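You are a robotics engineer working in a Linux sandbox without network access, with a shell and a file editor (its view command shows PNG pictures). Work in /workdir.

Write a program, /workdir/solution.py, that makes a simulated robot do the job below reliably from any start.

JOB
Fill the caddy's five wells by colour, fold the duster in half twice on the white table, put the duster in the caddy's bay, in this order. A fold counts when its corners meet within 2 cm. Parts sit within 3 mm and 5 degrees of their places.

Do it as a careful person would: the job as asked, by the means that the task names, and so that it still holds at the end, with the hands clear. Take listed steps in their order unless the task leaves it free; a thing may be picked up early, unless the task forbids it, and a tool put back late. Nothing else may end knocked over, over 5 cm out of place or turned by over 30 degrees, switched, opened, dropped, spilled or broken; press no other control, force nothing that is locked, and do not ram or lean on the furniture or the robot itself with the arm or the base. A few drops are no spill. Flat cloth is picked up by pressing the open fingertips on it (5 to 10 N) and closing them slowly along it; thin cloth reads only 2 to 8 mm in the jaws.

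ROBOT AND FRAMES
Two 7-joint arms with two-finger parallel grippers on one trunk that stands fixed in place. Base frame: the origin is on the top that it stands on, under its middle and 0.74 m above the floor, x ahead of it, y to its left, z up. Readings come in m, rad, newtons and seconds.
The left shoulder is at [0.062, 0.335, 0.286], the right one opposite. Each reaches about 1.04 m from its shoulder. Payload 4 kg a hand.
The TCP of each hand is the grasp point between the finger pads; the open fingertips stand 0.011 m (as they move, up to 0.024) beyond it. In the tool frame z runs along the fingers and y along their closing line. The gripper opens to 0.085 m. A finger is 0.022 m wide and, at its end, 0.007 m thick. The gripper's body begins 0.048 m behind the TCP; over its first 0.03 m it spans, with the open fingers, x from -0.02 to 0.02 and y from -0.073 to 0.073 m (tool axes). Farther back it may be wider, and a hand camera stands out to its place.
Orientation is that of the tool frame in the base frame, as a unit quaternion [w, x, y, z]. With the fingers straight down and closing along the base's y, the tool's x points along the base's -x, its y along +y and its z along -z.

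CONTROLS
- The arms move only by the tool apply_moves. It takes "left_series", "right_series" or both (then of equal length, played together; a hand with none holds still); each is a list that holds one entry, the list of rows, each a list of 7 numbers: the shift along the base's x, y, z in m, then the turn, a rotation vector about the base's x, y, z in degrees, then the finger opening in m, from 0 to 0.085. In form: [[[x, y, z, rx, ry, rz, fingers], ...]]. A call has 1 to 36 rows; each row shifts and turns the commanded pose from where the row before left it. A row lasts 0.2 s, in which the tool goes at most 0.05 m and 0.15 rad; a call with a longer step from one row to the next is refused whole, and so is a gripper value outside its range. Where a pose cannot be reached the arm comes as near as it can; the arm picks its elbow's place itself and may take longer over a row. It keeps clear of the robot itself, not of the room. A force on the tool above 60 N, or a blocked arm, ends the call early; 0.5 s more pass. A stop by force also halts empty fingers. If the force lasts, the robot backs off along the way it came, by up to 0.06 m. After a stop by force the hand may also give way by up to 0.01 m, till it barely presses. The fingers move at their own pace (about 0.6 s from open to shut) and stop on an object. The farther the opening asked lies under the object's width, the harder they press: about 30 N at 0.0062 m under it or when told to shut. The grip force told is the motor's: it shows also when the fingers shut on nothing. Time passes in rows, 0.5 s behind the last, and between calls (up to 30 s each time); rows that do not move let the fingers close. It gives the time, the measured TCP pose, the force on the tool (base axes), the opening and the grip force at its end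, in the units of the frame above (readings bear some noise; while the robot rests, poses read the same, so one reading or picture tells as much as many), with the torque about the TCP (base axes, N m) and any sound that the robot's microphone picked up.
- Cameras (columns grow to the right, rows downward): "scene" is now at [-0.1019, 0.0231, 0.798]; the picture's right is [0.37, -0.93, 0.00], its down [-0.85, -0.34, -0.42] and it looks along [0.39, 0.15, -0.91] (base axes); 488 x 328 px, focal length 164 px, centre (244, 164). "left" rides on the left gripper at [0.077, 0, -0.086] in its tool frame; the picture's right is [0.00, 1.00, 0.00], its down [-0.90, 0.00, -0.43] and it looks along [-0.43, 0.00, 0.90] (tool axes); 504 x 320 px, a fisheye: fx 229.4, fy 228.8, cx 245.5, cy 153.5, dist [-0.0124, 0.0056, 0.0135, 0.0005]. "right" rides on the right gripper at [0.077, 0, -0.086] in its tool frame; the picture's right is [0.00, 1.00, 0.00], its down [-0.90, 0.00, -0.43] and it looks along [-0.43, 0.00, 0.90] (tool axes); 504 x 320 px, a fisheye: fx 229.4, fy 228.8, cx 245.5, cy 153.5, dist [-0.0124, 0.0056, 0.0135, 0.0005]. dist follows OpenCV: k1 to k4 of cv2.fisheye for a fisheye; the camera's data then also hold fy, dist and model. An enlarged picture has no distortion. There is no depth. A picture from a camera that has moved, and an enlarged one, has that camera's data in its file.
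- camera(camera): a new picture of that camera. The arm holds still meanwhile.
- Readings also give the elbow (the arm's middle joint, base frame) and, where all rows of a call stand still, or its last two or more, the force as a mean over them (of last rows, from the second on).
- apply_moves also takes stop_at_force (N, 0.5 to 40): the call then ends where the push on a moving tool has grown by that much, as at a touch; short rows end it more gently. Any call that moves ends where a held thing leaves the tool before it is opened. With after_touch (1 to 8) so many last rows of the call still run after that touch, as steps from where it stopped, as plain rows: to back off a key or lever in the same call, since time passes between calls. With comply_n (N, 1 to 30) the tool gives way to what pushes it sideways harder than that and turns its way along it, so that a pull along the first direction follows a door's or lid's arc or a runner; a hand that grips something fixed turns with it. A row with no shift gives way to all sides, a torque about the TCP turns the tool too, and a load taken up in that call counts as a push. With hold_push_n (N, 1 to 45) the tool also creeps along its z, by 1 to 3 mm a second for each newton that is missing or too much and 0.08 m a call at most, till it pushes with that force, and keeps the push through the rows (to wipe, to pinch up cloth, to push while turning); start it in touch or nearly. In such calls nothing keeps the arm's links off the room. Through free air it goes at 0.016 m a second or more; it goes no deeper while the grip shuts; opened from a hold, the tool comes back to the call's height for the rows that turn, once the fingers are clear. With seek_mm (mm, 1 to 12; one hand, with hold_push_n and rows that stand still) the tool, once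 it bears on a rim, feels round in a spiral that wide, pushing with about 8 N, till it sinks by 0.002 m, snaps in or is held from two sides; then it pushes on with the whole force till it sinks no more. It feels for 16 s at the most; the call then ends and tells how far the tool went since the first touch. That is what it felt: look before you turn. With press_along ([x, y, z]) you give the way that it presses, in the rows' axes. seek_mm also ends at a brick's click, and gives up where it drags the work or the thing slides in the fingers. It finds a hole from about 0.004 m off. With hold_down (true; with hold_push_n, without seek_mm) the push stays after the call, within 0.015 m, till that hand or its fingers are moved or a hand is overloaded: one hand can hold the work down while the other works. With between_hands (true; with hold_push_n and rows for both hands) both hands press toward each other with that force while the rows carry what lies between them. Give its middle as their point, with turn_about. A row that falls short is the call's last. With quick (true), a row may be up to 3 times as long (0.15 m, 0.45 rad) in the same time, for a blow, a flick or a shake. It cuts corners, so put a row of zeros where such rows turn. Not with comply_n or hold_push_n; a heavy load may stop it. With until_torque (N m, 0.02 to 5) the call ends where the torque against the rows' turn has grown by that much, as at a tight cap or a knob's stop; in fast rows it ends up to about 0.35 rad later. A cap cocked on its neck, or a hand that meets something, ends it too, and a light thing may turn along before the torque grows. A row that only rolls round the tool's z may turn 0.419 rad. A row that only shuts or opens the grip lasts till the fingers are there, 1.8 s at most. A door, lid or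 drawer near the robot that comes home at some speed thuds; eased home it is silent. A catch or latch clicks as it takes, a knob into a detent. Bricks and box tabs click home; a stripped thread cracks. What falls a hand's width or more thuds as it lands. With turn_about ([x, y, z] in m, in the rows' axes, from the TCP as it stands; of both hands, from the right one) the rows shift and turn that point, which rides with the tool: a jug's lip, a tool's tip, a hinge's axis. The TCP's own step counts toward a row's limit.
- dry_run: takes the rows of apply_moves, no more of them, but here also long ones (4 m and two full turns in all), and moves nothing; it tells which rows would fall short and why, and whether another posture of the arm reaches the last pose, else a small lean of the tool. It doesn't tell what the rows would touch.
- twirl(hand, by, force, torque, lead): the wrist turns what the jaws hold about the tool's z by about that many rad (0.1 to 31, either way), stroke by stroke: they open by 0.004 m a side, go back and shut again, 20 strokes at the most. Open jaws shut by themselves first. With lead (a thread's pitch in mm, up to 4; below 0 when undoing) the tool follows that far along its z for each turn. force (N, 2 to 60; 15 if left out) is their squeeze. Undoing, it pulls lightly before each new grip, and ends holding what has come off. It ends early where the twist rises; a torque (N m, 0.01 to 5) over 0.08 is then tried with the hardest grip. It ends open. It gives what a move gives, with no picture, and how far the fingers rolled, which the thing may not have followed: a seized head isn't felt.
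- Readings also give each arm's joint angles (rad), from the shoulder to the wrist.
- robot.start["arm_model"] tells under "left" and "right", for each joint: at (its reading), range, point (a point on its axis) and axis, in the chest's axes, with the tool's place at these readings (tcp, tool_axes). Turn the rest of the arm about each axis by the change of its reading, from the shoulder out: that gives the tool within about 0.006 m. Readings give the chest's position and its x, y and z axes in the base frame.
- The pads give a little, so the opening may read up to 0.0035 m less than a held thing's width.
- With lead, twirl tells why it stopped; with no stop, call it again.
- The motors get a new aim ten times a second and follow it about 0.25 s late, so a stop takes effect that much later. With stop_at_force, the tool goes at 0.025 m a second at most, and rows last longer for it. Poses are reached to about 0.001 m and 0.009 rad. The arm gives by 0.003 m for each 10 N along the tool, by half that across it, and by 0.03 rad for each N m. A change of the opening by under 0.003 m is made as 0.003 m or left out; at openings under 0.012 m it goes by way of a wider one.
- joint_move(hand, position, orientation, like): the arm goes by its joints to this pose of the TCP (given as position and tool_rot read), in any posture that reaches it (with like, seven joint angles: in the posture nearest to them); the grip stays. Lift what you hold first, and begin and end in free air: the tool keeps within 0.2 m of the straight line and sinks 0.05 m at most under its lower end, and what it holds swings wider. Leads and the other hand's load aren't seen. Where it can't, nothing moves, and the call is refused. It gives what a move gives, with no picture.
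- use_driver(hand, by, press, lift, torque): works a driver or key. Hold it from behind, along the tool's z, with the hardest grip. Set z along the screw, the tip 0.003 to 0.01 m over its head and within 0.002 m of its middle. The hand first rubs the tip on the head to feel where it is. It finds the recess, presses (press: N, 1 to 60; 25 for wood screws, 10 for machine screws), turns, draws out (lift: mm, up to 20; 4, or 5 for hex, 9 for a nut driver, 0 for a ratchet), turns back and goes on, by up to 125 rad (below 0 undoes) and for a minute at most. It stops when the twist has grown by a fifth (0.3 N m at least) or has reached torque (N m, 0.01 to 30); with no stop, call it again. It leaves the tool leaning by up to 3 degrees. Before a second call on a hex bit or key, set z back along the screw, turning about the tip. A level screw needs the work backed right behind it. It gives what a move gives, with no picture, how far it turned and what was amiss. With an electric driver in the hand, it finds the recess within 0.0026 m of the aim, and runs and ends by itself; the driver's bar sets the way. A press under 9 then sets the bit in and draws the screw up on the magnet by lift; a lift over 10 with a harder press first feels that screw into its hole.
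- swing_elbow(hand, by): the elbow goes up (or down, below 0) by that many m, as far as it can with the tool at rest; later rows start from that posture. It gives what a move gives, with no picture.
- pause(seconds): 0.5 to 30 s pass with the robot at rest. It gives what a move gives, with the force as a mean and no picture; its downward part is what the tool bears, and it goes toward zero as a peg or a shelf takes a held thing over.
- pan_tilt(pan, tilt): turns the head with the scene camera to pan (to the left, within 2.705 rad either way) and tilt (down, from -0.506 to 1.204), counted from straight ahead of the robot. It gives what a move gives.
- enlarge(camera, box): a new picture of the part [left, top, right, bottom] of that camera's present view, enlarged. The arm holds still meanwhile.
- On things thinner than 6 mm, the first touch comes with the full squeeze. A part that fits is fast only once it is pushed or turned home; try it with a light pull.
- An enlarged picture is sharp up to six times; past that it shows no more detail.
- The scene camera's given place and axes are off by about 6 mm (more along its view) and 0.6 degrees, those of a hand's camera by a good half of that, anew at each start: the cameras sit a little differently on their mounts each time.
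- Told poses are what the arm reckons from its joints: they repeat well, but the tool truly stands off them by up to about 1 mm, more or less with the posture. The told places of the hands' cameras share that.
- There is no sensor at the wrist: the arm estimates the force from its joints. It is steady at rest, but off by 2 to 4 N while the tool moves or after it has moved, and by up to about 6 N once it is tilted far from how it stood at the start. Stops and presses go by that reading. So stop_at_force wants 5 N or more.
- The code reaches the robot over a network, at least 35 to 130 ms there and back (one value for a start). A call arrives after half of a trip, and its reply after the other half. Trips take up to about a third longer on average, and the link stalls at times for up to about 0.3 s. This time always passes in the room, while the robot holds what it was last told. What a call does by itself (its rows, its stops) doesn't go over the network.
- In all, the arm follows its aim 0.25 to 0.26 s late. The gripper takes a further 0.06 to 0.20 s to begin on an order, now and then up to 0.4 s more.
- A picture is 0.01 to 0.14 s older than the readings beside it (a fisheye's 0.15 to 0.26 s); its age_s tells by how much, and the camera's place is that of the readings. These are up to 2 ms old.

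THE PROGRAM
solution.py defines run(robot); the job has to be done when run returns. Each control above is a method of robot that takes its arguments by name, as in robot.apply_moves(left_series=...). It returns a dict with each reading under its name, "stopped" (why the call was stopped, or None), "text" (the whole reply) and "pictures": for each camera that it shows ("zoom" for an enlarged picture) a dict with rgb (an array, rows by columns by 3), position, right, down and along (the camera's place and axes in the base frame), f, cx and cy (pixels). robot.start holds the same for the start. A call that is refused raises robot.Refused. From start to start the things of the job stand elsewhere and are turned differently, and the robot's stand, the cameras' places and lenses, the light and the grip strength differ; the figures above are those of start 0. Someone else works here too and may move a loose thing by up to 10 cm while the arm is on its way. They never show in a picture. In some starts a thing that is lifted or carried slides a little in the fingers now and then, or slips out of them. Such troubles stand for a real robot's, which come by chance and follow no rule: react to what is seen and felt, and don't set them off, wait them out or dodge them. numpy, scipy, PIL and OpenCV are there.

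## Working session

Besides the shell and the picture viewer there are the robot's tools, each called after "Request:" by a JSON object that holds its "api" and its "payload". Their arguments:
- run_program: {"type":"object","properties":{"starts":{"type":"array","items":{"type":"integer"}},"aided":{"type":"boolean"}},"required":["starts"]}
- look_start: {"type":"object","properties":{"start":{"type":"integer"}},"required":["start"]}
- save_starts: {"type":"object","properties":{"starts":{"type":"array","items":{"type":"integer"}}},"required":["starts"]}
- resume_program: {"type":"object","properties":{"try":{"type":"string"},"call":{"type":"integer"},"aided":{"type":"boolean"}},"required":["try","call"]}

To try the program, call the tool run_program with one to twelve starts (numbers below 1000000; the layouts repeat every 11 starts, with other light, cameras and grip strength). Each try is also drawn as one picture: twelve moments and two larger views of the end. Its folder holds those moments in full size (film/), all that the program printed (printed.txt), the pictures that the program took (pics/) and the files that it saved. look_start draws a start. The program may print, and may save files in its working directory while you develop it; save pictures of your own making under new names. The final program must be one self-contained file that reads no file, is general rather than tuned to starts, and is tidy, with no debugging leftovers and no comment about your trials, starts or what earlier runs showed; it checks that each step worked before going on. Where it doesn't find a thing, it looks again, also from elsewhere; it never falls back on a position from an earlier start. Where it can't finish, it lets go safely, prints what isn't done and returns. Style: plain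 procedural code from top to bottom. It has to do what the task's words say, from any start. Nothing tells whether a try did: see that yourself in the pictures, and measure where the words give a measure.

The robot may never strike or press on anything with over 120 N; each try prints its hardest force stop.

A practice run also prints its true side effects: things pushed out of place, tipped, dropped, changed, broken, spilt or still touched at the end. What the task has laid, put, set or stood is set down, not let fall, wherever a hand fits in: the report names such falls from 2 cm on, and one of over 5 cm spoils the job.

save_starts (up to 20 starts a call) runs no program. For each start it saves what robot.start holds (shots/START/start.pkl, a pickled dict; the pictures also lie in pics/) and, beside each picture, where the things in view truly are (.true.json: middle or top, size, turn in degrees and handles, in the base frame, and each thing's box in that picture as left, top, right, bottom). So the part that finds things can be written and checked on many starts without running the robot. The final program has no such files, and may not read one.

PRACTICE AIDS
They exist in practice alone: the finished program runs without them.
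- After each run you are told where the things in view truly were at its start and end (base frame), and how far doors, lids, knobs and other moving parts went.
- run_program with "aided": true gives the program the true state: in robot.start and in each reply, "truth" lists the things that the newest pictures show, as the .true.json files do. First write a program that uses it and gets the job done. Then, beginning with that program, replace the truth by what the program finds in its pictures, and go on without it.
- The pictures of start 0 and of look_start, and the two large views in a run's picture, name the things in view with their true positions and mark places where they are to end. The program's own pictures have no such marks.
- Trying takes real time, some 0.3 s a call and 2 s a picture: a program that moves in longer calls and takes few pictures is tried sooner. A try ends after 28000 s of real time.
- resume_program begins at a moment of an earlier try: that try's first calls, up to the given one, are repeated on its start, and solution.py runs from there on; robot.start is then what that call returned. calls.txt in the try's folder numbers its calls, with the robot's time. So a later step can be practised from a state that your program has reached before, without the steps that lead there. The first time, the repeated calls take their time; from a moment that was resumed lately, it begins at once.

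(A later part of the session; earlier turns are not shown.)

```bash
cd /workdir; cat src/i_fold.py src/z_run.py dev/hook.py
```

```text
# ---------------------------------------------------------------- spreading and folding the duster

def corner_pinch(corner):
    """The pinch that takes a corner: along its diagonal, as far in as it lies smooth."""
    inset = np.clip(corner["depth"] - 0.012, 0.032, 0.042)
    return corner["tip"] + inset * corner["inward"], heading(corner["inward"]), 0.04


def ranked_corners(seen):
    corners = [corner for corner in find_corners(seen) if corner["clear"] > 0.8 and corner["depth"] > 0.021]
    trace("corners", [(corner["tip"], corner["clear"], corner["bare"], corner["depth"]) for corner in corners])
    return sorted(corners, key=lambda corner: -corner["clear"] - 0.15 * corner["bare"] - 4 * min(corner["depth"], 0.05))


def rim_spots(seen):
    """Places all round the duster's outline that can stand in for corners, the farthest out first."""
    outline, middle = outline_of(seen)[0], seen["places"][seen["patch"]].mean(0)
    spots = []
    for tip in sorted(outline, key=lambda tip: -np.linalg.norm(tip - middle)):
        if all(np.linalg.norm(tip - spot["tip"]) > 0.06 for spot in spots):
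            near = seen["places"][seen["patch"] & (np.linalg.norm(seen["places"] - tip, axis=2) < 0.04)]
            spots.append({"tip": tip, "inward": unit(near.mean(0) - tip), "depth": 0.0})
    return spots


def neighbours(a, b):
    """Whether two corners lie as the ends of one outstretched edge do."""
    edge = b["tip"] - a["tip"]
    turns = np.array([wrap(heading(a["inward"]) - heading(edge)), -wrap(heading(b["inward"]) - heading(-edge))])
    return 0.26 < np.linalg.norm(edge) < 0.325 and np.abs(turns - 45 * np.sign(turns[0])).max() < 30


def stretch():
    """Draws the hands apart until the cloth between them is just taut."""
    def span():
        return np.linalg.norm(fingertips(S["aim"]["left"]) - fingertips(S["aim"]["right"]))

    before, stop = span(), spanned(S["aim"], 0.3)
    if span() < 0.3 and passable(together(S["aim"], [stop]), obstacles(duster=False)):
        move_together(stop, step=0.0025, stop_at_force=5)
        move_together(spanned(S["aim"], span() - 0.01))
    trace("stretched", before, span())


def lay_by_corners(seen, a, b):
    """Takes two neighbouring corners, lets the duster hang from them and draws it out flat; tells if it tried."""
    lead = heading(b["tip"] - a["tip"]) - 90 * np.sign(left_of(b["tip"] - a["tip"]) @ (a["inward"] + b["inward"]))
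    for slack in (0, 22, 45):
        plan = plan_lay(pinch_choices(corner_pinch(a), corner_pinch(b), slack=slack), [lead], SHEET, lambda grips: [0, 180])
        if plan:
            if pinch(plan["grips"], seen) and follow(plan):
                let_go(*HANDS, opening=0.035)
            return True
    return False


def take_second_corner(hand, spots, seen):
    """With one corner in the hand, takes one of the spots with the other and lays the duster by both."""
    held = S["aim"][hand]
    for spot in spots:
        choices = [{hand: held, other(hand): pose} for pose in pinch_poses(other(hand), *corner_pinch(spot))]
        across = heading(spot["tip"] - held[:2]) + 90
        plan = plan_lay([grips for grips in choices if gap_between(grips).min() > 0.01], [across, across + 180], SHEET, lambda grips: [0])
        if plan:
            if pinch({other(hand): plan["grips"][other(hand)]}, seen) and move_together(*plan["stops"][:2], step=0.025):
                stretch()
                plan = plan_lay([dict(S["aim"])], [heading(plan["way"])], SHEET, lambda grips: [heading(plan["way"])]) or plan
                if holding(*HANDS) and follow(plan):
                    let_go(*HANDS, opening=0.035)
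            return True
    return False


def draw_out(seen, corner):
    """Lifts the duster by one corner and draws it out long, till a neighbouring corner shows; tells if it tried."""
    plan = plan_lay(pinch_choices(corner_pinch(corner)), [heading(-corner["inward"])], KITE, kite_headings)
    if plan is None or not pinch(plan["grips"], seen):
        return plan is not None
    hand, = plan["grips"]
    for turns in ((180, 135, -135), (90, -90), ()):
        if plan is None or not follow(plan):
            break
        seen, held = see_duster(0.006), S["aim"][hand]
        spots = ranked_corners(seen) + ([] if turns else rim_spots(seen))
        spots = [spot for spot in spots if 0.17 < np.linalg.norm(spot["tip"] - held[:2]) < 0.3]
        if take_second_corner(hand, spots, seen) or not turns:
            break
        plan = plan_lay([{hand: held}], heading(plan["way"]) + np.array(turns), KITE, kite_headings)
    return True


def spread(seen, skip):
    """Makes one move toward a flat duster: by two corners if they show, else by one, passing over the skip best."""
    corners = ranked_corners(seen)
    pairs = [pair for pair in itertools.combinations(corners, 2) if neighbours(*pair)]
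    pairs.sort(key=lambda pair: -min(corner["depth"] + 0.1 * corner["clear"] for corner in pair))
    spots = corners + rim_spots(seen)
    if not (any(lay_by_corners(seen, *pair) for pair in pairs)
            or any(draw_out(seen, spot) for spot in spots[skip:] + spots[:skip])):
        raise Stuck("the duster can't be pinched where it lies")


def corners_ahead(corners, a, b, lead):
    """Those of the corners that lie flat, half a side along lead from the ends a and b of a crease."""
    found = [[corner for corner in corners if corner["bare"] > 0.5 and corner["inward"] @ unit(edge["inward"] - lead) > 0.9
              and np.linalg.norm(edge["spot"] + SIDE / 2 * lead - corner["tip"]) < 0.03] for edge in (a, b)]
    return [near[0] for near in found if near]


def plan_first_fold(seen):
    """The plan to lift a flat duster by the middles of two facing edges and lay it doubled, its best half below; or None."""
    def leaves_room(stop, way):
        middle, half = np.mean([pose[:2] for pose in stop.values()], axis=0) + 0.01 * way, SIDE / 2 * left_of(way)
        strip = middle + np.array([-half, half, half - SIDE / 2 * way, -half - SIDE / 2 * way])
        return all(ridge_choices(strip + shift) for shift in LEEWAY)

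    creases = creases_of(seen)
    corners = find_corners(seen) if creases else []
    back = 180
    ways = [(corners_ahead(corners, a, b, toward(lead)), a, b, lead) for a, b in creases
            for lead in heading(b["spot"] - a["spot"]) + np.array([90, -90])]
    for below, a, b, lead in sorted(ways, key=lambda way: abs(wrap(way[3] - back)) - 360 * len(way[0])):
        choices = pinch_choices(*((edge["spot"] + 0.016 * edge["inward"], lead, 0.04) for edge in (a, b)))
        plan = plan_lay(choices, [lead], STRIP, lambda grips: [back], leaves_room)
        if plan:
            trace("below", len(below))
            return dict(plan, stops=[spanned(stop, SIDE - 0.035) for stop in plan["stops"]], below=below)
    return None


def first_fold(seen, plan):
    """Makes the first fold; gives the way that its back faces, or None."""
    if pinch(plan["grips"], seen) and follow(plan):
        let_go(*HANDS)
        return {"way": plan["way"]}
    return None


def open_corners(corners):
    """The two corners of the doubled duster at which its own corners lie."""
    return [{"tip": corners[k], "inward": unit(unit(corners[k - 1] - corners[k]) + unit(corners[k - 3] - corners[k]))} for k in (2, 3)]


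def clamp(hand, pose, deeper):
    """Slides the open jaws over the raised layers and shuts them, by steps deeper till all four are in; tells whether they hold."""
    if not travel(hand, changed(pose, -0.08 * axes_of(pose)[:, 2]), things=obstacles(duster=False)):
        return False
    for steps in range(3):
        there = changed(pose, steps * deeper)
        if not move(hand, changed(S["aim"][hand], opening=pose[6]), there, step=0.012):
            return False
        play({hand: np.array([changed(there, opening=opening) for opening in np.linspace(pose[6], 0, 5)])})
        rest()
        trace("clamp", width(hand), width(other(hand)))
        if width(hand) > FOUR_LAYERS:
            break
    return holding(hand)


def ridge_grips(hand, corners):
    """Poses for the second fold: hand pinches the folded edge and lifts it, the other takes the ridge's open end and levels it."""
    middle = (corners[0] + corners[1]) / 2
    out = unit(middle - (corners[2] + corners[3]) / 2)
    pinching = wound(hand, make_pose(middle - 0.0055 * out, 0.027, heading(out), 10, opening=0.045))
    lifted = changed(pinching, z=0.097, opening=0.0)
    taking = wound(other(hand), make_pose(pinching[:2] - 0.133 * out, 0.039, heading(-out), 26, opening=0.055))
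    level = make_pose(pinching[:2] - 0.133 * out, 0.077, taking[3], 7, opening=0.0)
    return pinching, lifted, taking, level


def ridge_choices(corners):
    """For each hand that can raise the ridge, where both hands then hold it."""
    things, choices = obstacles(duster=False), []
    for hand in HANDS:
        pinching, lifted, taking, level = ridge_grips(hand, corners)
        if passable({hand: np.array([pinching, lifted, lifted]), other(hand): np.array([changed(level, z=0.15), taking, level])}, things):
            choices.append({hand: lifted, other(hand): level})
    return choices


def plan_second_fold(corners):
    leads = heading(corners[1] - corners[0]) + np.array([0, 180])
    choices = ridge_choices(corners)
    return plan_lay(choices, leads, PACK, lambda grips: [90, -90]) if choices else None


def second_fold(seen, corners, plan):
    """Raises a ridge across the doubled duster, takes both its ends and lays it fourfold.

    Gives the way that its back faces and which of the back's corners is the closed one, or None.
    """
    hand = next(iter(plan["grips"]))
    pinching, lifted, taking, level = ridge_grips(hand, corners)
    deeper = at(0.012 * toward(pinching[3]), -0.004)
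    if not (pinch({hand: pinching}, seen) and move(hand, lifted, step=0.01) and clamp(other(hand), taking, deeper)):
        return None
    if holding(*HANDS) and move(other(hand), level, step=0.012) and follow(plan):
        let_go(*HANDS)
        move_together(plan["stops"][1], step=0.04)
        return {"way": plan["way"], "closed": int(plan["lead"] @ (corners[1] - corners[0]) < 0)}
    return None


def neat(seen, way, folds):
    """The corners of the duster, its back facing way, if it lies neatly folded that many times; else None."""
    corners = folded_corners(seen, way)
    if corners is None:
        return None
    sides = sides_of(corners)
    trace("neat", folds, sides, share_open(seen))
    over = sides - np.array([SIDE / folds, SIDE / 2] * 2)
    return corners if -0.025 < over.min() and over.max() < 0.02 else None


# ---------------------------------------------------------------- into the bay

# The hand's way along a diagonal of the bay: how far past its middle, how high, and how far it is tipped ahead.
INTO_BAY = ((-0.11, 0.2, 0), (-0.11, 0.155, 0), (-0.075, 0.125, 0), (-0.025, 0.09, -10), (-0.003, 0.072, -25),
            (-0.002, 0.05, -25), (0.005, 0.04, 0))


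def stops_in_bay(pose, out):
    """The way and the stops by which the hand, holding the pack in pose with its free corners toward out, lays it in the bay."""
    hand, (middle, (along, away)) = S["near"], bay_frame()
    for way in (unit(along - away), unit(-along - away), unit(along + away), unit(away - along)):
        turn = wound(hand, make_pose(middle, 0.1, pose[3] + heading(way) - heading(out)))[3] - pose[3]
        upright = {hand: make_pose(pose, pose[2], pose[3])}
        stops = [carried(upright, at(middle + ahead * way, z), turn, way, tilt, 30) for ahead, z, tilt in INTO_BAY]
        if None not in stops:
            opened = {hand: changed(stops[-1][hand], OPEN / 2 * way, z=0.06, opening=OPEN)}
            if passable(together(stops[0], stops[1:]), obstacles(duster=False)) and passable(together(stops[-1], [opened]), obstacles(duster=False)):
                return way, stops
    return None, None


def plan_into_bay(corners, closed):
    """The pinch through all four layers, just inside the pack's free corners, from which it can be laid in the bay; or None."""
    tip = corners[closed - 2]
    out = unit(tip - corners[closed])
    options = []
    for pose in pinch_poses(S["near"], tip - 0.068 * out, heading(out), 0.08):
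        way, stops = stops_in_bay(pose, out)
        if stops:
            last = stops[-1][S["near"]]
            options.append((abs(last[3] - pose[3]) + 3 * abs(last[4]) + 200 * (way @ bay_frame()[1][1] > 0), {"pose": pose, "out": out}))
    return min(options, key=lambda option: option[0])[1] if options else None


def unpinch(hand, out):
    """Sets the pinch down and spreads it flat again: the finger on the side of out draws away from the other."""
    move(hand, changed(S["aim"][hand], z=0.01), step=0.004, stop_at_force=5)
    spread_fingers({hand: OPEN / 2 * out}, OPEN, 8)


def put_in_bay(seen, plan):
    """Carries the pack by its free corners to the bay and lays it in; gives the way that they face, or None."""
    hand, out = S["near"], plan["out"]
    if not pinch({hand: plan["pose"]}, seen, push=10):
        return None
    held = S["aim"][hand]
    move(hand, changed(held, -0.005 * out, z=0.06), step=0.012)
    rest(1.0)
    trace("raised", width(hand))
    if width(hand) < EIGHT_LAYERS:
        move(hand, changed(held, z=0.04), step=0.012)
        unpinch(hand, out)
        return None
    move_together(carried({hand: held}, at(held[:2] - 0.06 * out, 0.2), 0, out, 0, 30), step=0.015)
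    for _ in range(3):
        (way, stops), before, things = stops_in_bay(plan["pose"], out), bay_frame()[0], obstacles(duster=False)
        things[:, 2] += 0.07 * (things[:, 3] < 0.5)
        if not (stops and holding(hand) and travel(hand, stops[0][hand], load=0.16, least=0.2, step=0.025, things=things)):
            return None
        rest()
        trace("over the bay", way, width(hand), stops[-1][hand])
        if not follow_caddy(look(hand)) or np.linalg.norm(bay_frame()[0] - before) < 0.005:
            break
    if not (holding(hand) and move_together(*stops[1:], step=0.015)):
        return None
    unpinch(hand, way)
    return {"way": way}


def lies_in_bay(way):
    """Whether the duster lies folded within the bay's walls, its free corners toward way."""
    hand = S["near"]
    if not any(view(hand, at(bay_frame()[0], 0), distance, 10, (0, 30, -30, 60, -60)) for distance in (0.33, 0.42)):
        raise Stuck("the duster can't be checked in the bay")
    follow_caddy(look(hand))
    middle, axes = bay_frame()
    seen = map_duster(look(hand, around(middle, 0.15)), around(middle, 0.12)[:, :2], 0.012)
    inside = np.all(np.abs((seen["places"][seen["patch"]] - middle) @ axes.T) < BAY / 2 + 0.005, axis=1)
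    trace("in bay", inside.mean(), (seen["places"][seen["patch"]].mean(0) - middle) @ [way, left_of(way)])
    neat(seen, way, 2)
    return True


def fold_duster():
    S["heap"] = np.zeros((0, 4))
    folds, laid, spreads, ironed = 0, None, 0, False
    for _ in range(30):
        put_down()
        seen = see_duster(0.002 + 0.003 * folds)
        corners = neat(seen, laid["way"], folds) if folds else None
        if corners is None:
            folds, plan = 0, plan_first_fold(seen)
            if plan is None:
                spread(seen, spreads // 4)
                spreads, ironed = spreads + 1, False
                continue
        else:
            planner = plan_second_fold if folds == 1 else lambda tips: plan_into_bay(tips, laid["closed"])
            plan = planner(corners)
            if plan is None:
                turn = slide(seen, corners, ridge_choices if folds == 1 else planner)
                if turn is None:
                    raise Stuck("the arms have no room to go on with the folded duster")
                laid["way"] = turned(laid["way"], turn)
                continue
        rough = [] if ironed or folds == 2 else open_corners(corners) if folds else plan["below"]
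        if rough:
            iron(seen, rough)
            ironed = True
            continue
        done = first_fold(seen, plan) if folds == 0 else second_fold(seen, corners, plan) if folds == 1 else put_in_bay(seen, plan)
        if done:
            folds, laid, ironed = folds + 1, done, False
        if folds == 3 and lies_in_bay(laid["way"]):
            put_down()
            return
    raise Stuck("the duster is not folded and in the bay")


# ---------------------------------------------------------------- the job

def begin(robot):
    start = robot.start
    S.clear()
    S.update(robot=robot, now=start, aim={}, shoulder={}, lens={}, white={}, wells={}, loose={}, filled=set(),
             mount={camera: np.zeros(6) for camera in HANDS + ("scene",)},
             tall=np.zeros((0, 4)), heap=np.zeros((0, 4)))
    S["ruled out"] = []
    for hand in HANDS:
        joints = np.array(start["arm_model"][hand]["point"]) + start["chest position"]
        S["shoulder"][hand] = at(joints[0], joints[1, 2])
        S["aim"][hand] = make_pose((0, 0), 0, 0)
        resync(hand)
        S["lens"][hand] = prepare(start["pictures"][hand], hand)
        S["lens"][hand].update(tcp=np.array(start[hand + "_position"]), tool=measured_axes(hand))
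    S["white"].clear()


def run(robot):
    begin(robot)
    try:
        for hand in HANDS:
            now = S["aim"][hand]
            move(hand, changed(now, z=0.39))
            park(hand)
        S["now"] = robot.pan_tilt(pan=0.0, tilt=1.2)
        S["lens"]["scene"] = look("scene")
        table = look("scene", [[x, y, 0] for x in (-0.2, 0.8) for y in (-0.75, 0.75)])
        survey_table(table)
        locate_caddy()
        trace("wells", S["wells"])
        calibrate_on_wells()
        trace("wells", S["wells"], S["mount"][S["near"]])
        survey(PARTS)
        calibrate_on_parts()
        survey_table(table)
        fill_wells()
        park(S["near"])
        dump("wells")
        fold_duster()
    except Stuck as trouble:
        print("Not done:", trouble)


# ---- practice only
import time as _time
_LOG = open("log.txt", "w")
_T = {"t": 0, "n": 0, "truth": {}, "t0": _time.time()}
np.set_printoptions(precision=4, suppress=True, linewidth=200)
def trace(*a):
    print("[%d %.0fs]" % (_T["n"], _T["t"]), *[round(float(x), 4) if isinstance(x, (float, np.floating)) else x for x in a], file=_LOG, flush=True)
class _Robot:
    def __init__(self, robot):
        self._r = robot; self.start = robot.start; self.Refused = robot.Refused
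        self._see(robot.start)
    def _see(self, r):
        _T["t"] = r.get("time_s", _T["t"])
        for t in r.get("truth", []) or []:
            old = _T["truth"].get(t["name"])
            _T["truth"][t["name"]] = t
    def __getattr__(self, name):
        def call(**kw):
            try:
                r = getattr(self._r, name)(**kw)
            except self._r.Refused as e:
                trace("REFUSED", name, str(e)[:300]); raise
            _T["n"] += 1
            self._see(r)
            if name == "dry_run":
                if "fall short" in r["text"]: trace("DRY", r["text"][:200])
            elif r.get("stopped") and "stop_at_force" not in kw: trace("STOP", name, r["stopped"][:150])
            elif name == "apply_moves":
                extra = [l for l in r["text"].split("\n") if "short" in l or "sound" in l or "heard" in l]
                if extra: trace("NOTE", extra)
            if name in ("camera", "enlarge") and "truth" in r:
                import json
                with open("truth.jsonl", "a") as f: f.write(json.dumps({"n": _T["n"], "t": _T["t"], "pos": [float(x) for x in list(r["pictures"].values())[0]["position"]], "truth": r["truth"]}) + "\n")
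            return r
        return call
def dump(name):
    import pickle
    def slim(p): return {k: v for k, v in p.items() if k not in ("hsv", "balanced") and k not in HUES}
    d = {k: v for k, v in S.items() if k not in ("robot", "landmarks", "head saw")}
    d["lens"] = {k: slim(v) for k, v in S["lens"].items()}
    d["calls"] = _T["n"]
    pickle.dump(d, open(name + ".pkl", "wb"))
def _note(tag, pic):
    import pickle
    _T["k"] = _T.get("k", 0) + 1
    cv2.imwrite("s%02d_%s.png" % (_T["k"], tag), pic["rgb"][:, :, ::-1])
    t = _T["truth"].get("duster", {})
    c = np.array(t.get("own_corners", np.zeros((4, 3)))); d = np.linalg.norm(c[:, None] - c, axis=2)
    trace("TRUE", _T["k"], tag, (c * 1000).round().astype(int).tolist(), t.get("lies_open"), "dist", np.sort(d[np.triu_indices(4, 1)] * 1000).round().astype(int).tolist())
    pickle.dump((tag, {k: v for k, v in pic.items() if k not in ("hsv", "balanced") and k not in HUES}, t, S["white"].get(pic["camera"])), open("s%02d.pk" % _T["k"], "wb"))
_map_duster = map_duster
def map_duster(pic, spots, z):
    _note("seen", pic); dump("at%d" % _T["n"]); return _map_duster(pic, spots, z)
_run = run
def run(robot):
    try:
        _run(_Robot(robot))
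    finally:
        dump("end")
        trace("END wall", _time.time() - _T["t0"], "cpu", _time.process_time())
```

```bash
cd /workdir; cat src/f_wells.py
```

```text
# ---------------------------------------------------------------- filling the wells

# Leans of the tool at which a part can be stood on the table, and those that only let it be moved.
STANDING_LEANS = (35, 45, 20, 0, -20, -35, -55, -65, -75)
LYING_LEANS = (90, 75, 60, 105, 120, -90, -105, -120)
HOVER = 0.13  # at this height the fingertips pass over every part


def over_well(part, lean, z):
    """The pose over the part's well: the jaws close across the row, the wrist is on its empty end."""
    row = S["wells"]["blue"] - S["wells"]["purple"]
    return wound(S["near"], make_pose(S["wells"][part["colour"]], z, heading(row), lean, opening=0.0))


def lean_for(part):
    """The least lean at which the arm gets down to the part's well with room to spare."""
    for lean in (12, 18, 24, 30, 35, 40):
        poses = [over_well(part, lean, z) for z in (part["grip"], 0.12)]
        if posture(S["near"], poses)[2].min() > 0.06:
            return lean
    raise Stuck(f"the {part['colour']} well is out of reach")


def tilt_toward(axis, yaw):
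    return np.degrees(np.arctan2(axis[:2] @ toward(yaw), axis[2]))


def grip_pose(hand, part, foot, axis, yaw, lean):
    """The pose that grips the part; on a fallen one, the fingertips stay just off the ground."""
    place = foot + axis * part["grip"]
    if not upright(axis):
        tips = 0.0235 * np.cos(np.radians(lean)) + 0.011 * abs(np.sin(np.radians(lean)))
        place = place - 0.01 * axis + at(toward(yaw) * 0.01 * np.sin(np.radians(lean)), tips + 0.003 - part["radius"])
    opening = 2 * part["radius"] + (0.024 if upright(axis) else 0.016)
    return wound(hand, make_pose(place, place[2], yaw, lean, opening=opening))


def grips(hand, part, foot, axis, leans):
    """Poses that grip the part so that it is upright at one of the tool's leans, the clearest first."""
    outward = heading(foot[:2] - S["shoulder"][hand][:2])
    yaws = outward + np.arange(-150, 151, 15) if upright(axis) else heading(axis) + np.array([0, 180])
    things = obstacles(but=part["colour"], duster=False)
    ways = []
    for yaw, (rank, lean) in itertools.product(yaws, enumerate(leans)):
        lean += tilt_toward(axis, yaw)
        if -58 < lean < 41:
            pose = grip_pose(hand, part, foot, axis, yaw, lean)
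            path = np.array([changed(pose, (0, 0, dz)) for dz in (0, 0.04, 0.08, 0.11)])
            if posture(hand, path)[2].min() > 0.03:
                gap = min(gap_to_things(path, things), gap_to_robot(hand, path).min())
                turning = abs(pose[3] - S["aim"][hand][3]) + abs(wrap(yaw - outward)) + 25 * rank
                if gap > 0.002 and gap_to_table(path) > 0.008:
                    ways.append((min(gap, gap_to_things(path, S["heap"]) + 0.01, 0.03) - turning * 2e-5, pose))
    return [pose for _, pose in sorted(ways, key=lambda way: -way[0])]


def holds(hand, part):
    return -0.005 < width(hand) - 2 * part["radius"] < 0.003


def held_at(hand, pose=None):
    """Foot and axis of the part in the jaws, as the hand stands or would stand at pose."""
    pose = measured(hand) if pose is None else pose
    return pose[:3] + axes_of(pose) @ S["held"][0], axes_of(pose) @ S["held"][1]


def look_closely(hand, part):
    """Measures the part anew from where the hand stands; tells how far it is off, or None if it's gone."""
    colour = part["colour"]
    foot, axis = S["loose"][colour]
    middle = foot + axis * middle_of(part)
    pic = look(hand, around(middle, 0.045 if upright(axis) else 0.06, 0, part["height"]))
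    if upright(axis):
        score, foot, axis = find_part(pic, part, foot, 0.05)
    else:
        tilt = np.degrees(np.arccos(axis[2]))
        u, score = climb(lambda u: overlap(pic, part, *placed(part, at(u, middle[2]), u[2], tilt)),
                         [*middle[:2], heading(axis)], [0.003, 0.003, 4])
        foot, axis = placed(part, at(u, middle[2]), u[2], tilt)
    trace("close", colour, score, foot, axis)
    if score > 0.62:
        S["loose"][colour] = foot, axis
        return np.linalg.norm(foot + axis * middle_of(part) - middle)
    score, foot, axis = find_part(look(hand), part, middle, 0.25)
    trace("wide", colour, score, foot, axis)
    if score > 0.35:
        S["loose"][colour] = foot, axis
    else:
        S["ruled out"].append(middle[:2])
        del S["loose"][colour]
    return None


def take(hand, part, poses):
    """Looks at the part from close by and grips it in one of the poses; tells whether the jaws hold it."""
    colour = part["colour"]
    was_upright = upright(S["loose"][colour][1])
    pose = next((pose for pose in poses[:4] if travel(hand, changed(pose, z=HOVER), least=HOVER)), None)
    if pose is None:
        return False
    rest()
    note_parts(look(hand), pose, 0.25, but=colour)
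    off = look_closely(hand, part)
    if off is None or off > 0.025 or upright(S["loose"][colour][1]) != was_upright:
        return False
    foot, axis = S["loose"][colour]
    yaw = pose[3] if was_upright else pose[3] + wrap(2 * (heading(axis) - pose[3])) / 2
    pose = grip_pose(hand, part, foot, axis, yaw, pose[4])
    above = changed(pose, z=HOVER)
    if gap_to_things(np.linspace(above, pose, 5), obstacles(but=colour, duster=False)) < 0:
        return False
    S["aim"][hand] = measured(hand)
    down = move(hand, above, changed(pose, z=part["height"] + 0.03)) and move(hand, pose, pose, stop_at_force=12)
    rest()
    if down and was_upright:
        pic = look(hand, around(foot, 0.03, 0, part["height"]))
        xy, score = climb(lambda u: overlap(pic, part, at(u, foot[2]), UP), foot[:2], [0.002, 0.002])
        trace("between", score, xy - foot[:2])
        down = score > 0.5 and np.linalg.norm(xy - foot[:2]) < 0.005
    if down:
        move(hand, changed(pose, opening=2 * part["radius"] + 0.004), changed(pose, opening=0.0))
        rest()
    trace("grip", down, width(hand), measured(hand)[:3] - pose[:3])
    if not (down and holds(hand, part)):
        grip(hand, pose[6])
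        move(hand, changed(S["aim"][hand], z=above[2]))
        return False
    axes = measured_axes(hand)
    S["held"] = axes.T @ (foot - S["now"][hand + "_position"]) * [1, 0, 1], unit(axes.T @ axis * [1, 0, 1])
    del S["loose"][colour]
    S["ruled out"].clear()
    return True


def lowest_hang(part):
    """How far under the TCP the part's foot may slide before the jaws lose it."""
    return max(top for top, radius, _, _ in part["shape"] if radius > 850 * part["radius"]) / 1000 + 0.005


def lost(hand, part):
    """Tells whether the part has left the jaws, and if so looks where it has come to rest."""
    if holds(hand, part):
        return False
    trace("slipped", part["colour"], measured(hand))
    now = S["aim"][hand]
    move(hand, changed(now, opening=0.06), changed(now, z=max(now[2], 0.16), opening=0.06))
    rest(1.5)
    note_parts(look(hand), now, 0.3)
    return True


def refit_held(hand, part):
    """Measures how the part has slid and turned in the jaws; tells whether it still sits well."""
    foot, axis = held_at(hand)
    now, axes = measured(hand), measured_axes(hand)
    pic = look(hand, np.concatenate([around(p, 0.03, p[2], p[2]) for p in (foot - 0.04 * axis, foot + part["height"] * axis)]))

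    def moved(u):
        turn = Rotation.from_rotvec(axes[:, 1] * np.radians(u[1])).as_matrix()
        return now[:3] + turn @ (foot - axis * u[0] - now[:3]), turn @ axis

    def match(u):
        return overlap(pic, part, *moved(u)) - 0.002 * abs(u[1])

    start = max(itertools.product(np.arange(0, 0.045, 0.005), range(-30, 31, 10)), key=match)
    u, score = climb(match, start, [0.002, 3])
    trace("held", u, score, match([0, 0]))
    slid_only = abs(u[1]) < 4
    foot, axis = moved([u[0], 0] if slid_only else u)
    S["held"] = axes.T @ (foot - now[:3]), axes.T @ axis
    return slid_only and u[0] < 0.016


def carry(hand, part, goal):
    """Takes the part in the jaws to goal, low and slowly; tells whether it is still there."""
    hang, now = lowest_hang(part), S["aim"][hand]
    move(hand, changed(now, z=max(now[2] + 0.02, hang + 0.012)), step=0.02)
    for _ in range(2):
        if holds(hand, part) and travel(hand, goal, load=hang, least=hang + 0.012, step=0.025):
            break
    rest()
    if lost(hand, part):
        return False
    if np.abs(S["aim"][hand] - goal)[:3].max() > 0.02:
        raise Stuck(f"there is no clear way for the {part['name']}")
    return True


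def draw_from_wall(part):
    """Rolls a part that lies against a wall of the caddy away from it, between open fingers just over the wall."""
    hand = S["near"]
    foot, axis = S["loose"][part["colour"]]
    middle, inward = foot + axis * middle_of(part), toward(heading(axis) + 90)
    inward = inward * np.sign(inward @ (bay_frame()[0] - middle[:2])) * (1 if ground(middle) else -1)
    for lean, turn in itertools.product((0, 15, -15, 30, -30), (0, 180)):
        pose = grip_pose(hand, part, foot, axis, heading(axis) + turn, lean)
        pose[2] += WELL_TOP - ground(middle) - 0.0015
        path = np.array([changed(pose, z=HOVER), pose, changed(pose, inward * 0.05)])
        if fits(hand, path, S["tall"]) and travel(hand, path[0], least=HOVER):
            if move(hand, changed(pose, (0, 0, 0.02))) and move(hand, pose, stop_at_force=8):
                move(hand, path[2], step=0.004, stop_at_force=15)
            rest(1.0)
            move(hand, changed(S["aim"][hand], z=HOVER))
            return True
    return False


def release(hand, part):
    grip(hand, 2 * part["radius"] + 0.014)
    move(hand, changed(S["aim"][hand], z=max(S["aim"][hand][2], part["height"] + 0.05)))


def free_spots(near):
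    """Places on the open table, the roomiest and nearest first."""
    spots = np.array(list(itertools.product(np.arange(0.16, S["edge"] - 0.1, 0.04), np.arange(-0.24, 0.25, 0.04))))
    things = obstacles()
    room = (np.linalg.norm(spots[:, None] - things[:, :2], axis=2) - things[:, 2]).min(1)
    cost = np.linalg.norm(spots - near[:2], axis=1) - 5 * np.minimum(room, 0.08)
    return [spots[k] for k in np.argsort(cost) if room[k] > 0.035]


def choose_grip(part, foot, axis):
    """The hand and poses that bring the part furthest: to its well, else upright, else to another place."""
    hands = (S["near"], other(S["near"]))
    options = [("well", hands[0], [lean_for(part)])] if upright(axis) else []
    options += [(aim, hand, leans) for aim, leans in (("stand", STANDING_LEANS), ("lay", LYING_LEANS)) for hand in hands]
    for aim, hand, leans in options:
        poses = grips(hand, part, foot, axis, leans)
        if poses:
            return aim, hand, poses
    return None, None, []


def set_aside(hand, part, stand):
    """Sets the part in the jaws down on the open table, upright or flat, where it is better to take."""
    now = measured(hand)
    tilt = tilt_toward(held_at(hand)[1], now[3])
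    lean = now[4] - tilt + (0 if stand else 90 * np.sign(tilt))
    things = obstacles()
    for spot, turn in itertools.product(free_spots(now), sorted(range(-150, 151, 30), key=abs)):
        pose = wound(hand, make_pose(spot, 0, heading(spot - S["shoulder"][hand][:2]) + turn, lean, opening=0.0))
        foot, axis = held_at(hand, pose)
        pose[:3] += at(spot, 0 if stand else part["radius"]) - foot
        foot, axis = held_at(hand, pose)
        path = np.array([changed(pose, (0, 0, dz), opening=0.06) for dz in (0, 0.05, 0.1)])
        next_leans = [lean_for(part)] if stand else STANDING_LEANS
        if fits(hand, path, things) and gap_to_table(path) > 0.008 and grips(S["near"], part, foot, axis, next_leans):
            break
    else:
        raise Stuck(f"there is no room to set the {part['name']} down")
    if carry(hand, part, changed(pose, z=max(pose[2] + 0.03, lowest_hang(part) + 0.015))):
        refit_held(hand, part)
        pose[4] -= np.clip(tilt_toward(held_at(hand)[1], pose[3]), -25, 25) if stand else 0
        foot, axis = held_at(hand, pose)
        pose[2] += (0 if stand else part["radius"]) - foot[2]
        foot, axis = held_at(hand, pose)
        move(hand, changed(pose, z=max(pose[2] + 0.012, S["aim"][hand][2])), changed(pose, (0, 0, 0.012)), step=0.02)
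        move(hand, changed(pose, (0, 0, -0.01)), step=0.003, stop_at_force=6)
        release(hand, part)
        S["loose"][part["colour"]] = foot, axis


def match_in_well(pic, part, well, z=WELL_FLOOR):
    wall = part["radius"] * 1000 + 4.5
    sunk = dict(part, shape=((18, wall, wall, LABEL),) + tuple(row for row in part["shape"] if row[0] > 18))
    return overlap(pic, sunk, at(well, z), UP)


def seated(pic, part):
    """Whether the picture shows the part standing on its well's floor."""
    down, perched = (match_in_well(pic, part, S["wells"][part["colour"]], z) for z in (WELL_FLOOR, WELL_FLOOR + 0.012))
    trace("seated", down, perched)
    return down > max(perched, 0.55)


def follow_caddy(pic):
    """Measures anew where the filled caddy stands, by the parts in its wells; tells whether they showed."""
    wells = np.array([S["wells"][part["colour"]] for part in PARTS])
    middle = wells.mean(0)

    def moved(u):
        return middle + u[:2] + turned(wells - middle, u[2])

    def match(u):
        return np.mean(sorted(match_in_well(pic, part, well) for part, well in zip(PARTS, moved(u)))[2:])

    starts = [np.zeros(3)]
    if match(starts[0]) > 0.55:
        trace("caddy stays", match(starts[0]))
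        return True
    for part, well in zip(PARTS, wells):
        _, _, stats, centres = cv2.connectedComponentsWithStats((colour_map(pic, part["colour"]) > 0.5).astype(np.uint8))
        for index in 1 + np.argsort(-stats[1:, cv2.CC_STAT_AREA])[:2]:
            xy = on_level(pic, centres[index], middle_of(part))[:2]
            starts += [np.append(xy - middle - turned(well - middle, turn), turn) for turn in range(-30, 31, 5)]
    u, score = climb(match, max(starts, key=match), [0.003, 0.003, 1.5])
    trace("caddy", match(starts[0]), u, score)
    if score > 0.55:
        S["wells"] = {part["colour"]: well for part, well in zip(PARTS, moved(u))}
    return score > 0.55


def follow_well(part):
    """Measures the part's well from over it and moves the others with it; tells whether it was where expected."""
    hand, well = S["near"], S["wells"][part["colour"]]
    xy, score = find_well(look(hand, around(well, 0.035, 0, WELL_TOP)), part, well, 0.012)
    trace("well", score, xy, xy - well)
    if score > 0.25:
        S["wells"] = {colour: place + xy - well for colour, place in S["wells"].items()}
        return True
    move(hand, changed(S["aim"][hand], z=0.22), step=0.025)
    rest()
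    refind_wells(look(hand))
    return False


def put_in_well(part):
    """Carries the part in the jaws to its well and sets it in."""
    hand, colour = S["near"], part["colour"]
    lean = measured(hand)[4] - tilt_toward(held_at(hand)[1], measured(hand)[3])
    for _ in range(3):
        if not carry(hand, part, over_well(part, lean, lowest_hang(part) + WELL_TOP + 0.025)):
            return
        ready = follow_well(part)
        if ready:
            break
    if not (refit_held(hand, part) and ready):
        set_aside(hand, part, True)
        return
    well = S["wells"][colour]
    S["aim"][hand] = measured(hand)
    above = changed(S["aim"][hand], at(well, WELL_TOP + 0.012) - held_at(hand)[0])
    move(hand, above, above, step=0.02)
    if lost(hand, part):
        return
    for _ in range(3):
        off = well - held_at(hand)[0][:2]
        trace("above", off)
        if np.linalg.norm(off) < 0.0004:
            break
        move(hand, changed(S["aim"][hand], (*off * 0.8, -0.002)))
    move(hand, changed(S["aim"][hand], (0, 0, WELL_FLOOR - held_at(hand)[0][2])), step=0.003, stop_at_force=7)
    trace("down", held_at(hand)[0] - at(well, 0), S["now"]["stopped"], S["now"][hand + "_force"])
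    for search in ({}, {"seek_mm": 4}):
        if held_at(hand)[0][2] > 0.014 and holds(hand, part):
            play({hand: np.array([S["aim"][hand]] * 3)}, hold_push_n=8, press_along=[0, 0, -1], **search)
            trace("push", search, held_at(hand)[0] - at(well, 0), S["now"]["text"][-200:])
    if held_at(hand)[0][2] > 0.017 and holds(hand, part):
        set_aside(hand, part, True)
        return
    well = held_at(hand)[0][:2]
    release(hand, part)
    rest()
    S["wells"][colour] = well
    if seated(look(hand, around(well, 0.04, 0, part["height"] + 0.02)), part):
        S["filled"].add(colour)
    else:
        S["loose"][colour] = placed(part, at(well, 0.04), 0, 30)


def fill_wells():
    for part in PARTS:
        colour = part["colour"]
        for _ in range(10):
            if colour not in S["loose"]:
                survey([part])
            if colour not in S["loose"]:
                S["ruled out"].clear()
                continue
            if not upright(S["loose"][colour][1]) and not study_fallen(part):
                del S["loose"][colour]
                continue
            aim, hand, poses = choose_grip(part, *S["loose"][colour])
            trace("plan", colour, aim, hand)
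            if aim is None:
                if not draw_from_wall(part):
                    raise Stuck(f"the {part['name']} can't be gripped where it is")
                continue
            park(other(hand))
            if take(hand, part, poses):
                if aim == "well":
                    put_in_well(part)
                else:
                    set_aside(hand, part, aim == "stand")
            if colour in S["filled"]:
                survey([])
                break
        else:
            raise Stuck(f"the {part['name']} did not get into its well")
```

```bash
cd /workdir; cat dev/resume.py dev/lib.py dev/tw.py dev/tv.py dev/seq.py dev/c1.py; cat dev/states.txt; ls runs | tail -40
```

```text
# ---- practice only: go on from a saved state
def restore(robot):
    import glob, pickle
    for f in ["/workdir/runs/" + r for r in open("/workdir/dev/states.txt").read().split()]:
        try: d = pickle.load(open(f, "rb"))
        except Exception: continue
        n = d.get("now")
        if n and abs(n["time_s"] - robot.start["time_s"]) < 4 and all(np.allclose(n[h + "_position"], robot.start[h + "_position"], atol=0.002) for h in HANDS):
            S.clear(); S.update(d); S["robot"] = robot; S["now"] = robot.start
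            _T["n"] = d["calls"]; trace("restored", f)
            return
    raise RuntimeError("no state at %s" % robot.start["time_s"])
def run(robot):
    restore(robot)
    try:
        experiment()
    except Stuck as trouble:
        print("Not done:", trouble)
def true_corners():
    return np.array(_T["truth"]["duster"]["own_corners"])
def shot(tag, camera="scene", points=None):
    if points is None and camera == "scene": points = [[x, y, 0] for x in (0.03, 0.5) for y in (-0.33, 0.33)]
    pic = look(camera, points)
    _T["k"] = _T.get("k", 0) + 1
    cv2.imwrite("s%02d_%s.png" % (_T["k"], tag), pic["rgb"][:, :, ::-1])
    t = _T["truth"].get("duster", {})
    trace("shot", _T["k"], tag, t.get("own_corners"), t.get("lies_open"), t.get("top_z"))
    import pickle
    pickle.dump((tag, {k: v for k, v in pic.items() if k not in ("hsv", "balanced")}, t, S["white"].get(camera)), open("s%02d.pk" % _T["k"], "wb"))
    return pic
def adopt(robot, f):
    import pickle
    d = pickle.load(open("/workdir/runs/" + f + "/end.pkl", "rb"))
    S.clear(); S.update(d); S["robot"] = robot; S["now"] = robot.start
    rest()
    for h in HANDS:
        S["aim"][h] = make_pose((0, 0), 0, 0, opening=S["now"][h + "_width"] if S["now"][h + "_width"] > 0.012 and S["now"][h + "_grip_force"] < 5 else 0.0); resync(h)
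def run(robot):
    names = open("/workdir/dev/states.txt").read().split()
    if names[0] == "adopt": adopt(robot, names[1])
    else: restore(robot)
    try:
        experiment()
    except Stuck as trouble:
        print("Not done:", trouble)
import json,glob,pickle,os,sys
for f in sorted(glob.glob('/workdir/src/*.py')): exec(compile(open(f).read(),f,'exec'))
def reset():
    S['mount']={c:np.zeros(6) for c in ('left','right','scene')}; S['white']={}
reset()
def load(png,camera=None):
    j=json.load(open(png[:-4]+'.json')); j['rgb']=cv2.imread(png)[:,:,::-1].copy()
    camera=camera or ('scene' if j['position'][2]>0.75 else 'left')
    return prepare(j,camera)
def save(name,im):
    if im.dtype!=np.uint8: im=(np.clip(im,0,1)*255).astype(np.uint8)
    cv2.imwrite('/workdir/pics/'+name+'.png',im[:,:,::-1] if im.ndim==3 else im)
def grid(ims,cols):
    H=max(i.shape[0] for i in ims);W=max(i.shape[1] for i in ims)
    cols=min(cols,len(ims));rows=(len(ims)+cols-1)//cols
    m=np.zeros((rows*H,cols*W,3),np.uint8)
    for k,i in enumerate(ims):
        if i.dtype!=np.uint8: i=(np.clip(i,0,1)*255).astype(np.uint8)
        if i.ndim==2: i=np.dstack([i]*3)
        r,c=divmod(k,cols);m[r*H:r*H+i.shape[0],c*W:c*W+i.shape[1]]=i
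    return m
def trace(*a): pass
def loadpk(f):
    tag,pic,t,white=pickle.load(open(f,'rb'))
    S['white'][pic['camera']]=white; pose=pic['pose']
    p=prepare({k:v for k,v in pic.items() if k not in HUES},pic['camera']); p['pose']=pose; return p,t
__name__='x'
exec(open('/workdir/dev/tv.py').read())
ims=[]
for spec in sys.argv[2:]:
    d,ks=spec.split(':'); 
    for part in ks.split(','):
      a,b=(part.split('-')+[part])[:2] if '-' in part else (part,part)
      for k in range(int(a),int(b)+1):
        p,t=loadpk('/workdir/runs/%s/s%02d.pk'%(d,k))
        spots=MAP[duster_patch(p,MAP,0.002)]
        if len(spots)<50: continue
        seen=map_duster(p,spots,0.002); cs=[c for c in find_corners(seen) if c['clear']>0.7]
        ims.append(draw(seen,t,cs,'',size=310)); cv2.putText(ims[-1],'%s %d %.2f'%(d[9:],k,t.get('lies_open',0)),(3,14),0,0.5,(0,255,255),1)
save('m',grid(ims,int(sys.argv[1])))
exec(open('/workdir/dev/lib.py').read())
S['edge']=0.6
def draw(seen,t,cs,label,size=380):
    p=seen['pic']; mid=seen['places'][seen['patch']].mean(0)
    places=square(mid,0.22,0.44/size)
    im=np.dstack([from_above(p,p['balanced'][...,k],places,0.002) for k in range(3)]); im=(np.clip(im,0,1)*255).astype(np.uint8).copy()
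    px=lambda q: tuple(int(round(v)) for v in ((np.asarray(q)[:2]-places[0,0])/(0.44/size))[::-1])
    for k,q in enumerate(t.get('own_corners',[])): cv2.circle(im,px(q),6,(0,140,0),1); cv2.putText(im,str(k),(px(q)[0]+6,px(q)[1]+12),0,0.4,(0,120,0),1)
    for c in cs or []:
        cv2.line(im,px(c['tip']),px(c['tip']+c['inward']*c['depth']),(0,0,255),1); cv2.putText(im,'%d'%(c['clear']*100),px(c['tip']-0.012*c['inward']),0,0.4,(0,0,255),1)
    cv2.putText(im,label,(3,14),0,0.45,(0,0,0),1)
    return im
if __name__=='__main__':
    ims=[]; d=sys.argv[2]
    for k in range(int(sys.argv[3]),int(sys.argv[4])+1):
        p,t=loadpk('/workdir/runs/%s/s%02d.pk'%(d,k))
        spots=MAP[duster_patch(p,MAP,0.002)]
        if len(spots)<50: continue
        seen=map_duster(p,spots,0.002); cs=[c for c in find_corners(seen) if c['clear']>0.6]
        ims.append(draw(seen,t,cs,'%d %.2f'%(k,t.get('lies_open',0))))
    save('m',grid(ims,int(sys.argv[1])))
import sys,re
for d in sys.argv[1:]:
    out=[]
    for l in open(f'runs/{d}/log.txt'):
        m=re.search(r'TRUE (\d+) seen .*\]\] ([\d.None]+) dist',l)
        if m: out.append(f"{m[1]}:{m[2]}")
        elif 'neat' in l: out.append('N'+l.split('neat ')[1][0])
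        elif 'below' in l: out.append('F1')
        elif 'stretched' in l: out.append('s2')
        elif 'clamp' in l: out.append('cl')
        elif 'raised' in l: out.append('BAY')
        elif 'STOP' in l: out.append('STOP('+('drop' if 'left the tool' in l else 'force' if 'force' in l else '?')+')')
        elif 'pinched' in l:
            w=[float(x) for x in re.findall(r', ([\d.]+)\)',l)]
            out.append('P%d%s'%(len(w),'x' if min(w)<0.0006 else ''))
        elif 'END' in l: out.append(l.strip())
    print(d,' '.join(out)); print()
def experiment():
    fold_duster()
051_start4/at423.pkl
037_start4
038_start4
039_start4
040_start4
041_start4
042_start4
043_start4
044_start4
045_start4
046_start4
047_start4
048_start4
049_start4
050_start2
051_start4
052_start4
053_start4
054_start4
055_start4
056_start4
057_start4
058_start4
059_start4
060_start4
061_start4
062_start4
063_start4
064_start4
065_start0
065_start1
065_start10
065_start2
065_start3
065_start4
065_start5
065_start6
065_start7
065_start8
065_start9
066_start4
```

```bash
cd /workdir; python3 dev/seq.py 065_start0 065_start2 065_start3 065_start4 065_start6 065_start7 065_start8 065_start10; python3 dev/tw.py 6 065_start0:1-3 065_start2:1-3 065_start3:1-3 065_start4:1-3 065_start6:1-3 065_start7:1-3 065_start8:1-3 065_start10:1-3
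```

```text
065_start0 STOP(drop) 1:0.18 P1 2:0.32 3:0.41 P1 s2 4:0.67 P2x 5:0.65 P2 6:0.97 F1 7:0.98 F1 P2 8:0.51 N1 9:0.51 N1 STOP(drop) 10:0.51 N1 P1 cl 11:0.27 N2 P1 BAY 12:0.24 N2 [602 974s] END wall 1459.9023 cpu 28.7133

065_start2 1:0.21 P1 2:0.34 3:0.43 4:0.38 P1 s2 5:0.52 P2x 6:0.52 P1x 7:0.51 P1 8:0.46 9:0.39 P1 s2 10:0.85 P2 STOP(force) 11:0.92 F1 12:0.96 F1 P2 13:0.5 N1 STOP(drop) 14:0.5 N1 P1 15:0.21 P1 16:0.34 P1 s2 17:0.47 18:0.47 19:0.47 P1 20:0.37 21:0.35 P1 s2 22:0.49 23:0.49 P1 24:0.32 P1 s2 25:0.3 P1 26:0.23 27:0.24 P1 s2 28:0.4 P2 29:0.89 P2 30:0.9 P2 31:0.92 F1 32:0.96 F1 33:0.96 F1 P2 34:0.5 N1 35:0.5 N1 P1 36:0.2 N1 P1 37:0.24 38:0.18 39:0.2 40:0.22 P1 41:0.21 42:0.2 43:0.14 44:0.17 P1 45:0.19 46:0.21 47:0.21 P1 s2 48:0.24 P1 49:0.4 P1 s2 50:0.47 P2x 51:0.47 P2 [1257 2509s] END wall 4728.2058 cpu 137.8821

065_start3 STOP(?) STOP(drop) 1:0.2 P1 2:0.34 3:0.35 P1 s2 4:0.43 P1x 5:0.44 P1 6:0.34 P1 s2 7:0.71 P1x 8:0.73 P1 9:0.37 P1 s2 10:0.67 P2 11:0.39 P1 12:0.29 P1 s2 13:0.73 P2 STOP(drop) 14:0.49 P1 15:0.52 16:0.45 P1x 17:0.45 P1 18:0.3 19:0.29 20:0.27 P1 s2 21:0.34 P1 22:0.31 23:0.31 P1 s2 24:0.28 P1 25:0.4 P1 s2 26:0.69 P1 27:0.43 28:0.27 29:0.31 P1 s2 30:0.32 P1 31:0.45 32:0.31 P1 s2 33:0.73 P2x 34:0.76 P2x 35:0.76 P1 STOP(drop) 36:0.72 P1 37:0.34 38:0.36 P1 s2 39:0.54 P1 40:0.34 41:0.35 P1 s2 42:0.45 P1 43:0.29 44:0.33 45:0.31 P1 s2 46:0.53 P1 47:0.32 P1 s2 48:0.31 P1 49:0.39 50:0.27 51:0.35 P1 s2 52:0.38 P1 53:0.22 54:0.25 55:0.26 P1 s2 56:0.4 P1 57:0.32 58:0.25 59:0.27 P1x 60:0.28 P1 61:0.28 62:0.23 63:0.25 P1 s2 64:0.27 P1 65:0.3 66:0.28 67:0.33 P1 s2 68:0.46 P1 69:0.32 P1 s2 70:0.38 P1 71:0.26 72:0.38 P1 s2 73:0.3 P1 74:0.29 75:0.22 P1 STOP(drop) 76:0.22 P1 77:0.24 78:0.2 79:0.19 P1x [1442 2937s] END wall 6224.3279 cpu 109.1307

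065_start4 1:0.24 P1 2:0.35 3:0.37 P1 s2 4:0.39 P1 5:0.27 6:0.28 P1 s2 7:0.38 P1 8:0.46 9:0.31 P1 s2 10:0.55 P1 11:0.36 STOP(drop) 12:0.18 P1 13:0.38 14:0.38 P1 s2 15:0.5 P1 16:0.34 17:0.38 18:0.34 P1 s2 19:0.41 P1x 20:0.42 P1 21:0.37 22:0.3 P1 s2 23:0.88 F1 24:0.88 P2 STOP(drop) 25:0.47 P1 26:0.4 27:0.3 28:0.41 P1 s2 29:0.4 P1 30:0.31 31:0.36 P1 s2 32:0.6 P1 33:0.36 P1 s2 34:0.47 P1 35:0.32 P1 s2 36:0.37 P1 37:0.33 38:0.25 39:0.24 P1 s2 40:0.5 P2x 41:0.48 P1 42:0.57 P1 s2 43:0.47 P2 44:0.93 F1 45:0.93 F1 P2 46:0.5 N1 STOP(drop) 47:0.5 N1 P1 cl 48:0.28 N2 P1 49:0.37 P1 s2 50:0.5 P1 51:0.38 P1 s2 52:0.74 P2x 53:0.72 P2x 54:0.75 P2 STOP(drop) 55:0.36 P1 56:0.37 57:0.4 58:0.35 P1 s2 59:0.44 P1 60:0.23 P1 s2 61:0.38 P1 62:0.57 63:0.37 P1 s2 [1324 2634s] END wall 5810.285 cpu 91.9614

065_start6 STOP(drop) 1:0.21 P1 2:0.28 P1 s2 3:0.45 P1 4:0.52 P1 s2 5:0.61 P1x 6:0.64 P1 7:0.36 8:0.32 P1 s2 9:0.47 P1 10:0.31 P1 s2 11:0.32 P1 12:0.25 P1 s2 13:0.43 P1x 14:0.42 P1x 15:0.41 P1 16:0.36 P1 s2 17:0.42 P1 18:0.35 19:0.39 P1 s2 20:0.97 F1 STOP(drop) 21:0.97 F1 P2 22:0.51 N1 23:0.49 N1 P1 cl cl 24:0.3 P1 25:0.33 P1 STOP(drop) s2 26:0.39 P2x 27:0.4 P2 28:0.36 P1 29:0.37 30:0.33 31:0.32 P1 s2 32:0.4 P1 33:0.4 P1 s2 34:0.33 P1 35:0.39 P1 s2 36:0.39 P1 37:0.35 38:0.33 P1 s2 39:0.67 P2 STOP(drop) 40:0.33 P1 STOP(drop) 41:0.25 P1 42:0.28 43:0.25 P1 s2 44:0.66 P1 45:0.32 P1 s2 46:0.43 P2x 47:0.44 P2x 48:0.44 P2x 49:0.43 P2x 50:0.43 P2x [1240 2395s] END wall 4345.9671 cpu 75.8125

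065_start7 1:0.21 P1 2:0.39 3:0.4 4:0.41 P1 s2 5:0.42 P1x 6:0.41 P1x 7:0.41 P1 8:0.37 P1 s2 9:0.84 F1 10:0.9 F1 P2 11:0.51 N1 12:0.51 N1 P1 cl 13:0.29 P1x 14:0.29 P1 15:0.37 16:0.29 17:0.31 P1 s2 18:0.42 P1 19:0.29 20:0.27 P1 s2 21:0.77 P1 22:0.34 23:0.39 24:0.33 P1 s2 25:0.61 P2 26:0.91 27:0.91 P2x 28:0.91 P1 29:0.56 30:0.33 31:0.48 P1 s2 32:0.52 P2 STOP(drop) 33:0.4 P1 34:0.42 35:0.36 36:0.31 P1 s2 37:0.4 P1 38:0.36 39:0.41 P1 s2 40:0.51 P1 41:0.36 42:0.35 43:0.27 P1 s2 44:0.4 P1 45:0.27 46:0.29 P1 s2 47:0.37 P1 48:0.33 P1 s2 49:0.67 P1 50:0.34 P1 s2 51:0.54 P1 52:0.26 P1x 53:0.28 P1 54:0.32 55:0.34 56:0.28 P1 s2 57:0.45 P2 STOP(drop) 58:0.39 P1 59:0.49 60:0.38 P1 s2 61:0.76 P1 62:0.41 63:0.29 P1 s2 64:0.57 P2x 65:0.58 P2x [1487 2891s] END wall 5531.7022 cpu 100.7894

065_start8 1:0.21 P1 2:0.31 3:0.33 4:0.28 P1 s2 5:0.48 P1x 6:0.48 P1 7:0.45 P1 s2 8:0.84 F1 9:0.91 F1 P2 10:0.5 N1 P2 11:0.94 F1 STOP(force) 12:0.97 F1 13:0.97 F1 P2 14:0.5 N1 15:0.52 N1 P1 16:0.23 P1 17:0.24 18:0.2 19:0.22 20:0.23 P1 21:0.41 P1 s2 22:0.77 P1 23:0.3 24:0.31 P1 s2 25:0.36 P1 26:0.26 P1x 27:0.3 P1 28:0.34 P1 s2 29:0.44 P1 30:0.27 P1 s2 31:0.3 P1 32:0.34 33:0.35 34:0.44 P1 s2 35:0.48 36:0.48 37:0.48 38:0.48 39:0.48 40:0.48 P1 41:0.32 42:0.37 P1 s2 43:0.48 P1 44:0.32 45:0.33 P1 s2 46:0.3 P2x 47:0.32 P1 48:0.28 49:0.2 P1 s2 50:0.36 P1 51:0.4 52:0.58 P1 s2 53:0.85 P1 54:0.51 55:0.36 56:0.32 P1 s2 57:0.44 P1 58:0.36 P1 s2 [1201 2400s] END wall 4254.1512 cpu 114.0266

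065_start10 1:0.21 P1 2:0.19 P1 3:0.19 4:0.19 5:0.16 6:0.18 P1 7:0.38 8:0.32 P1 s2 9:0.34 P1x 10:0.35 11:0.35 12:0.35 13:0.35 14:0.35 P1 15:0.35 P1 s2 16:0.47 P1 17:0.33 18:0.3 19:0.25 P1 s2 20:0.32 P2x 21:0.3 P1 22:0.4 P1 s2 23:0.56 P1 24:0.34 P1 s2 25:0.35 P1 26:0.29 P1 s2 27:0.44 P1 28:0.3 29:0.3 30:0.35 P1 s2 31:0.43 P1 32:0.31 33:0.3 34:0.29 P1 s2 35:0.34 P1 36:0.3 37:0.33 P1 s2 38:0.45 39:0.45 40:0.45 41:0.45 42:0.45 43:0.45 44:0.45 45:0.45 46:0.45 47:0.45 48:0.45 49:0.45 50:0.45 [846 1642s] END wall 3055.1367 cpu 80.7818
```

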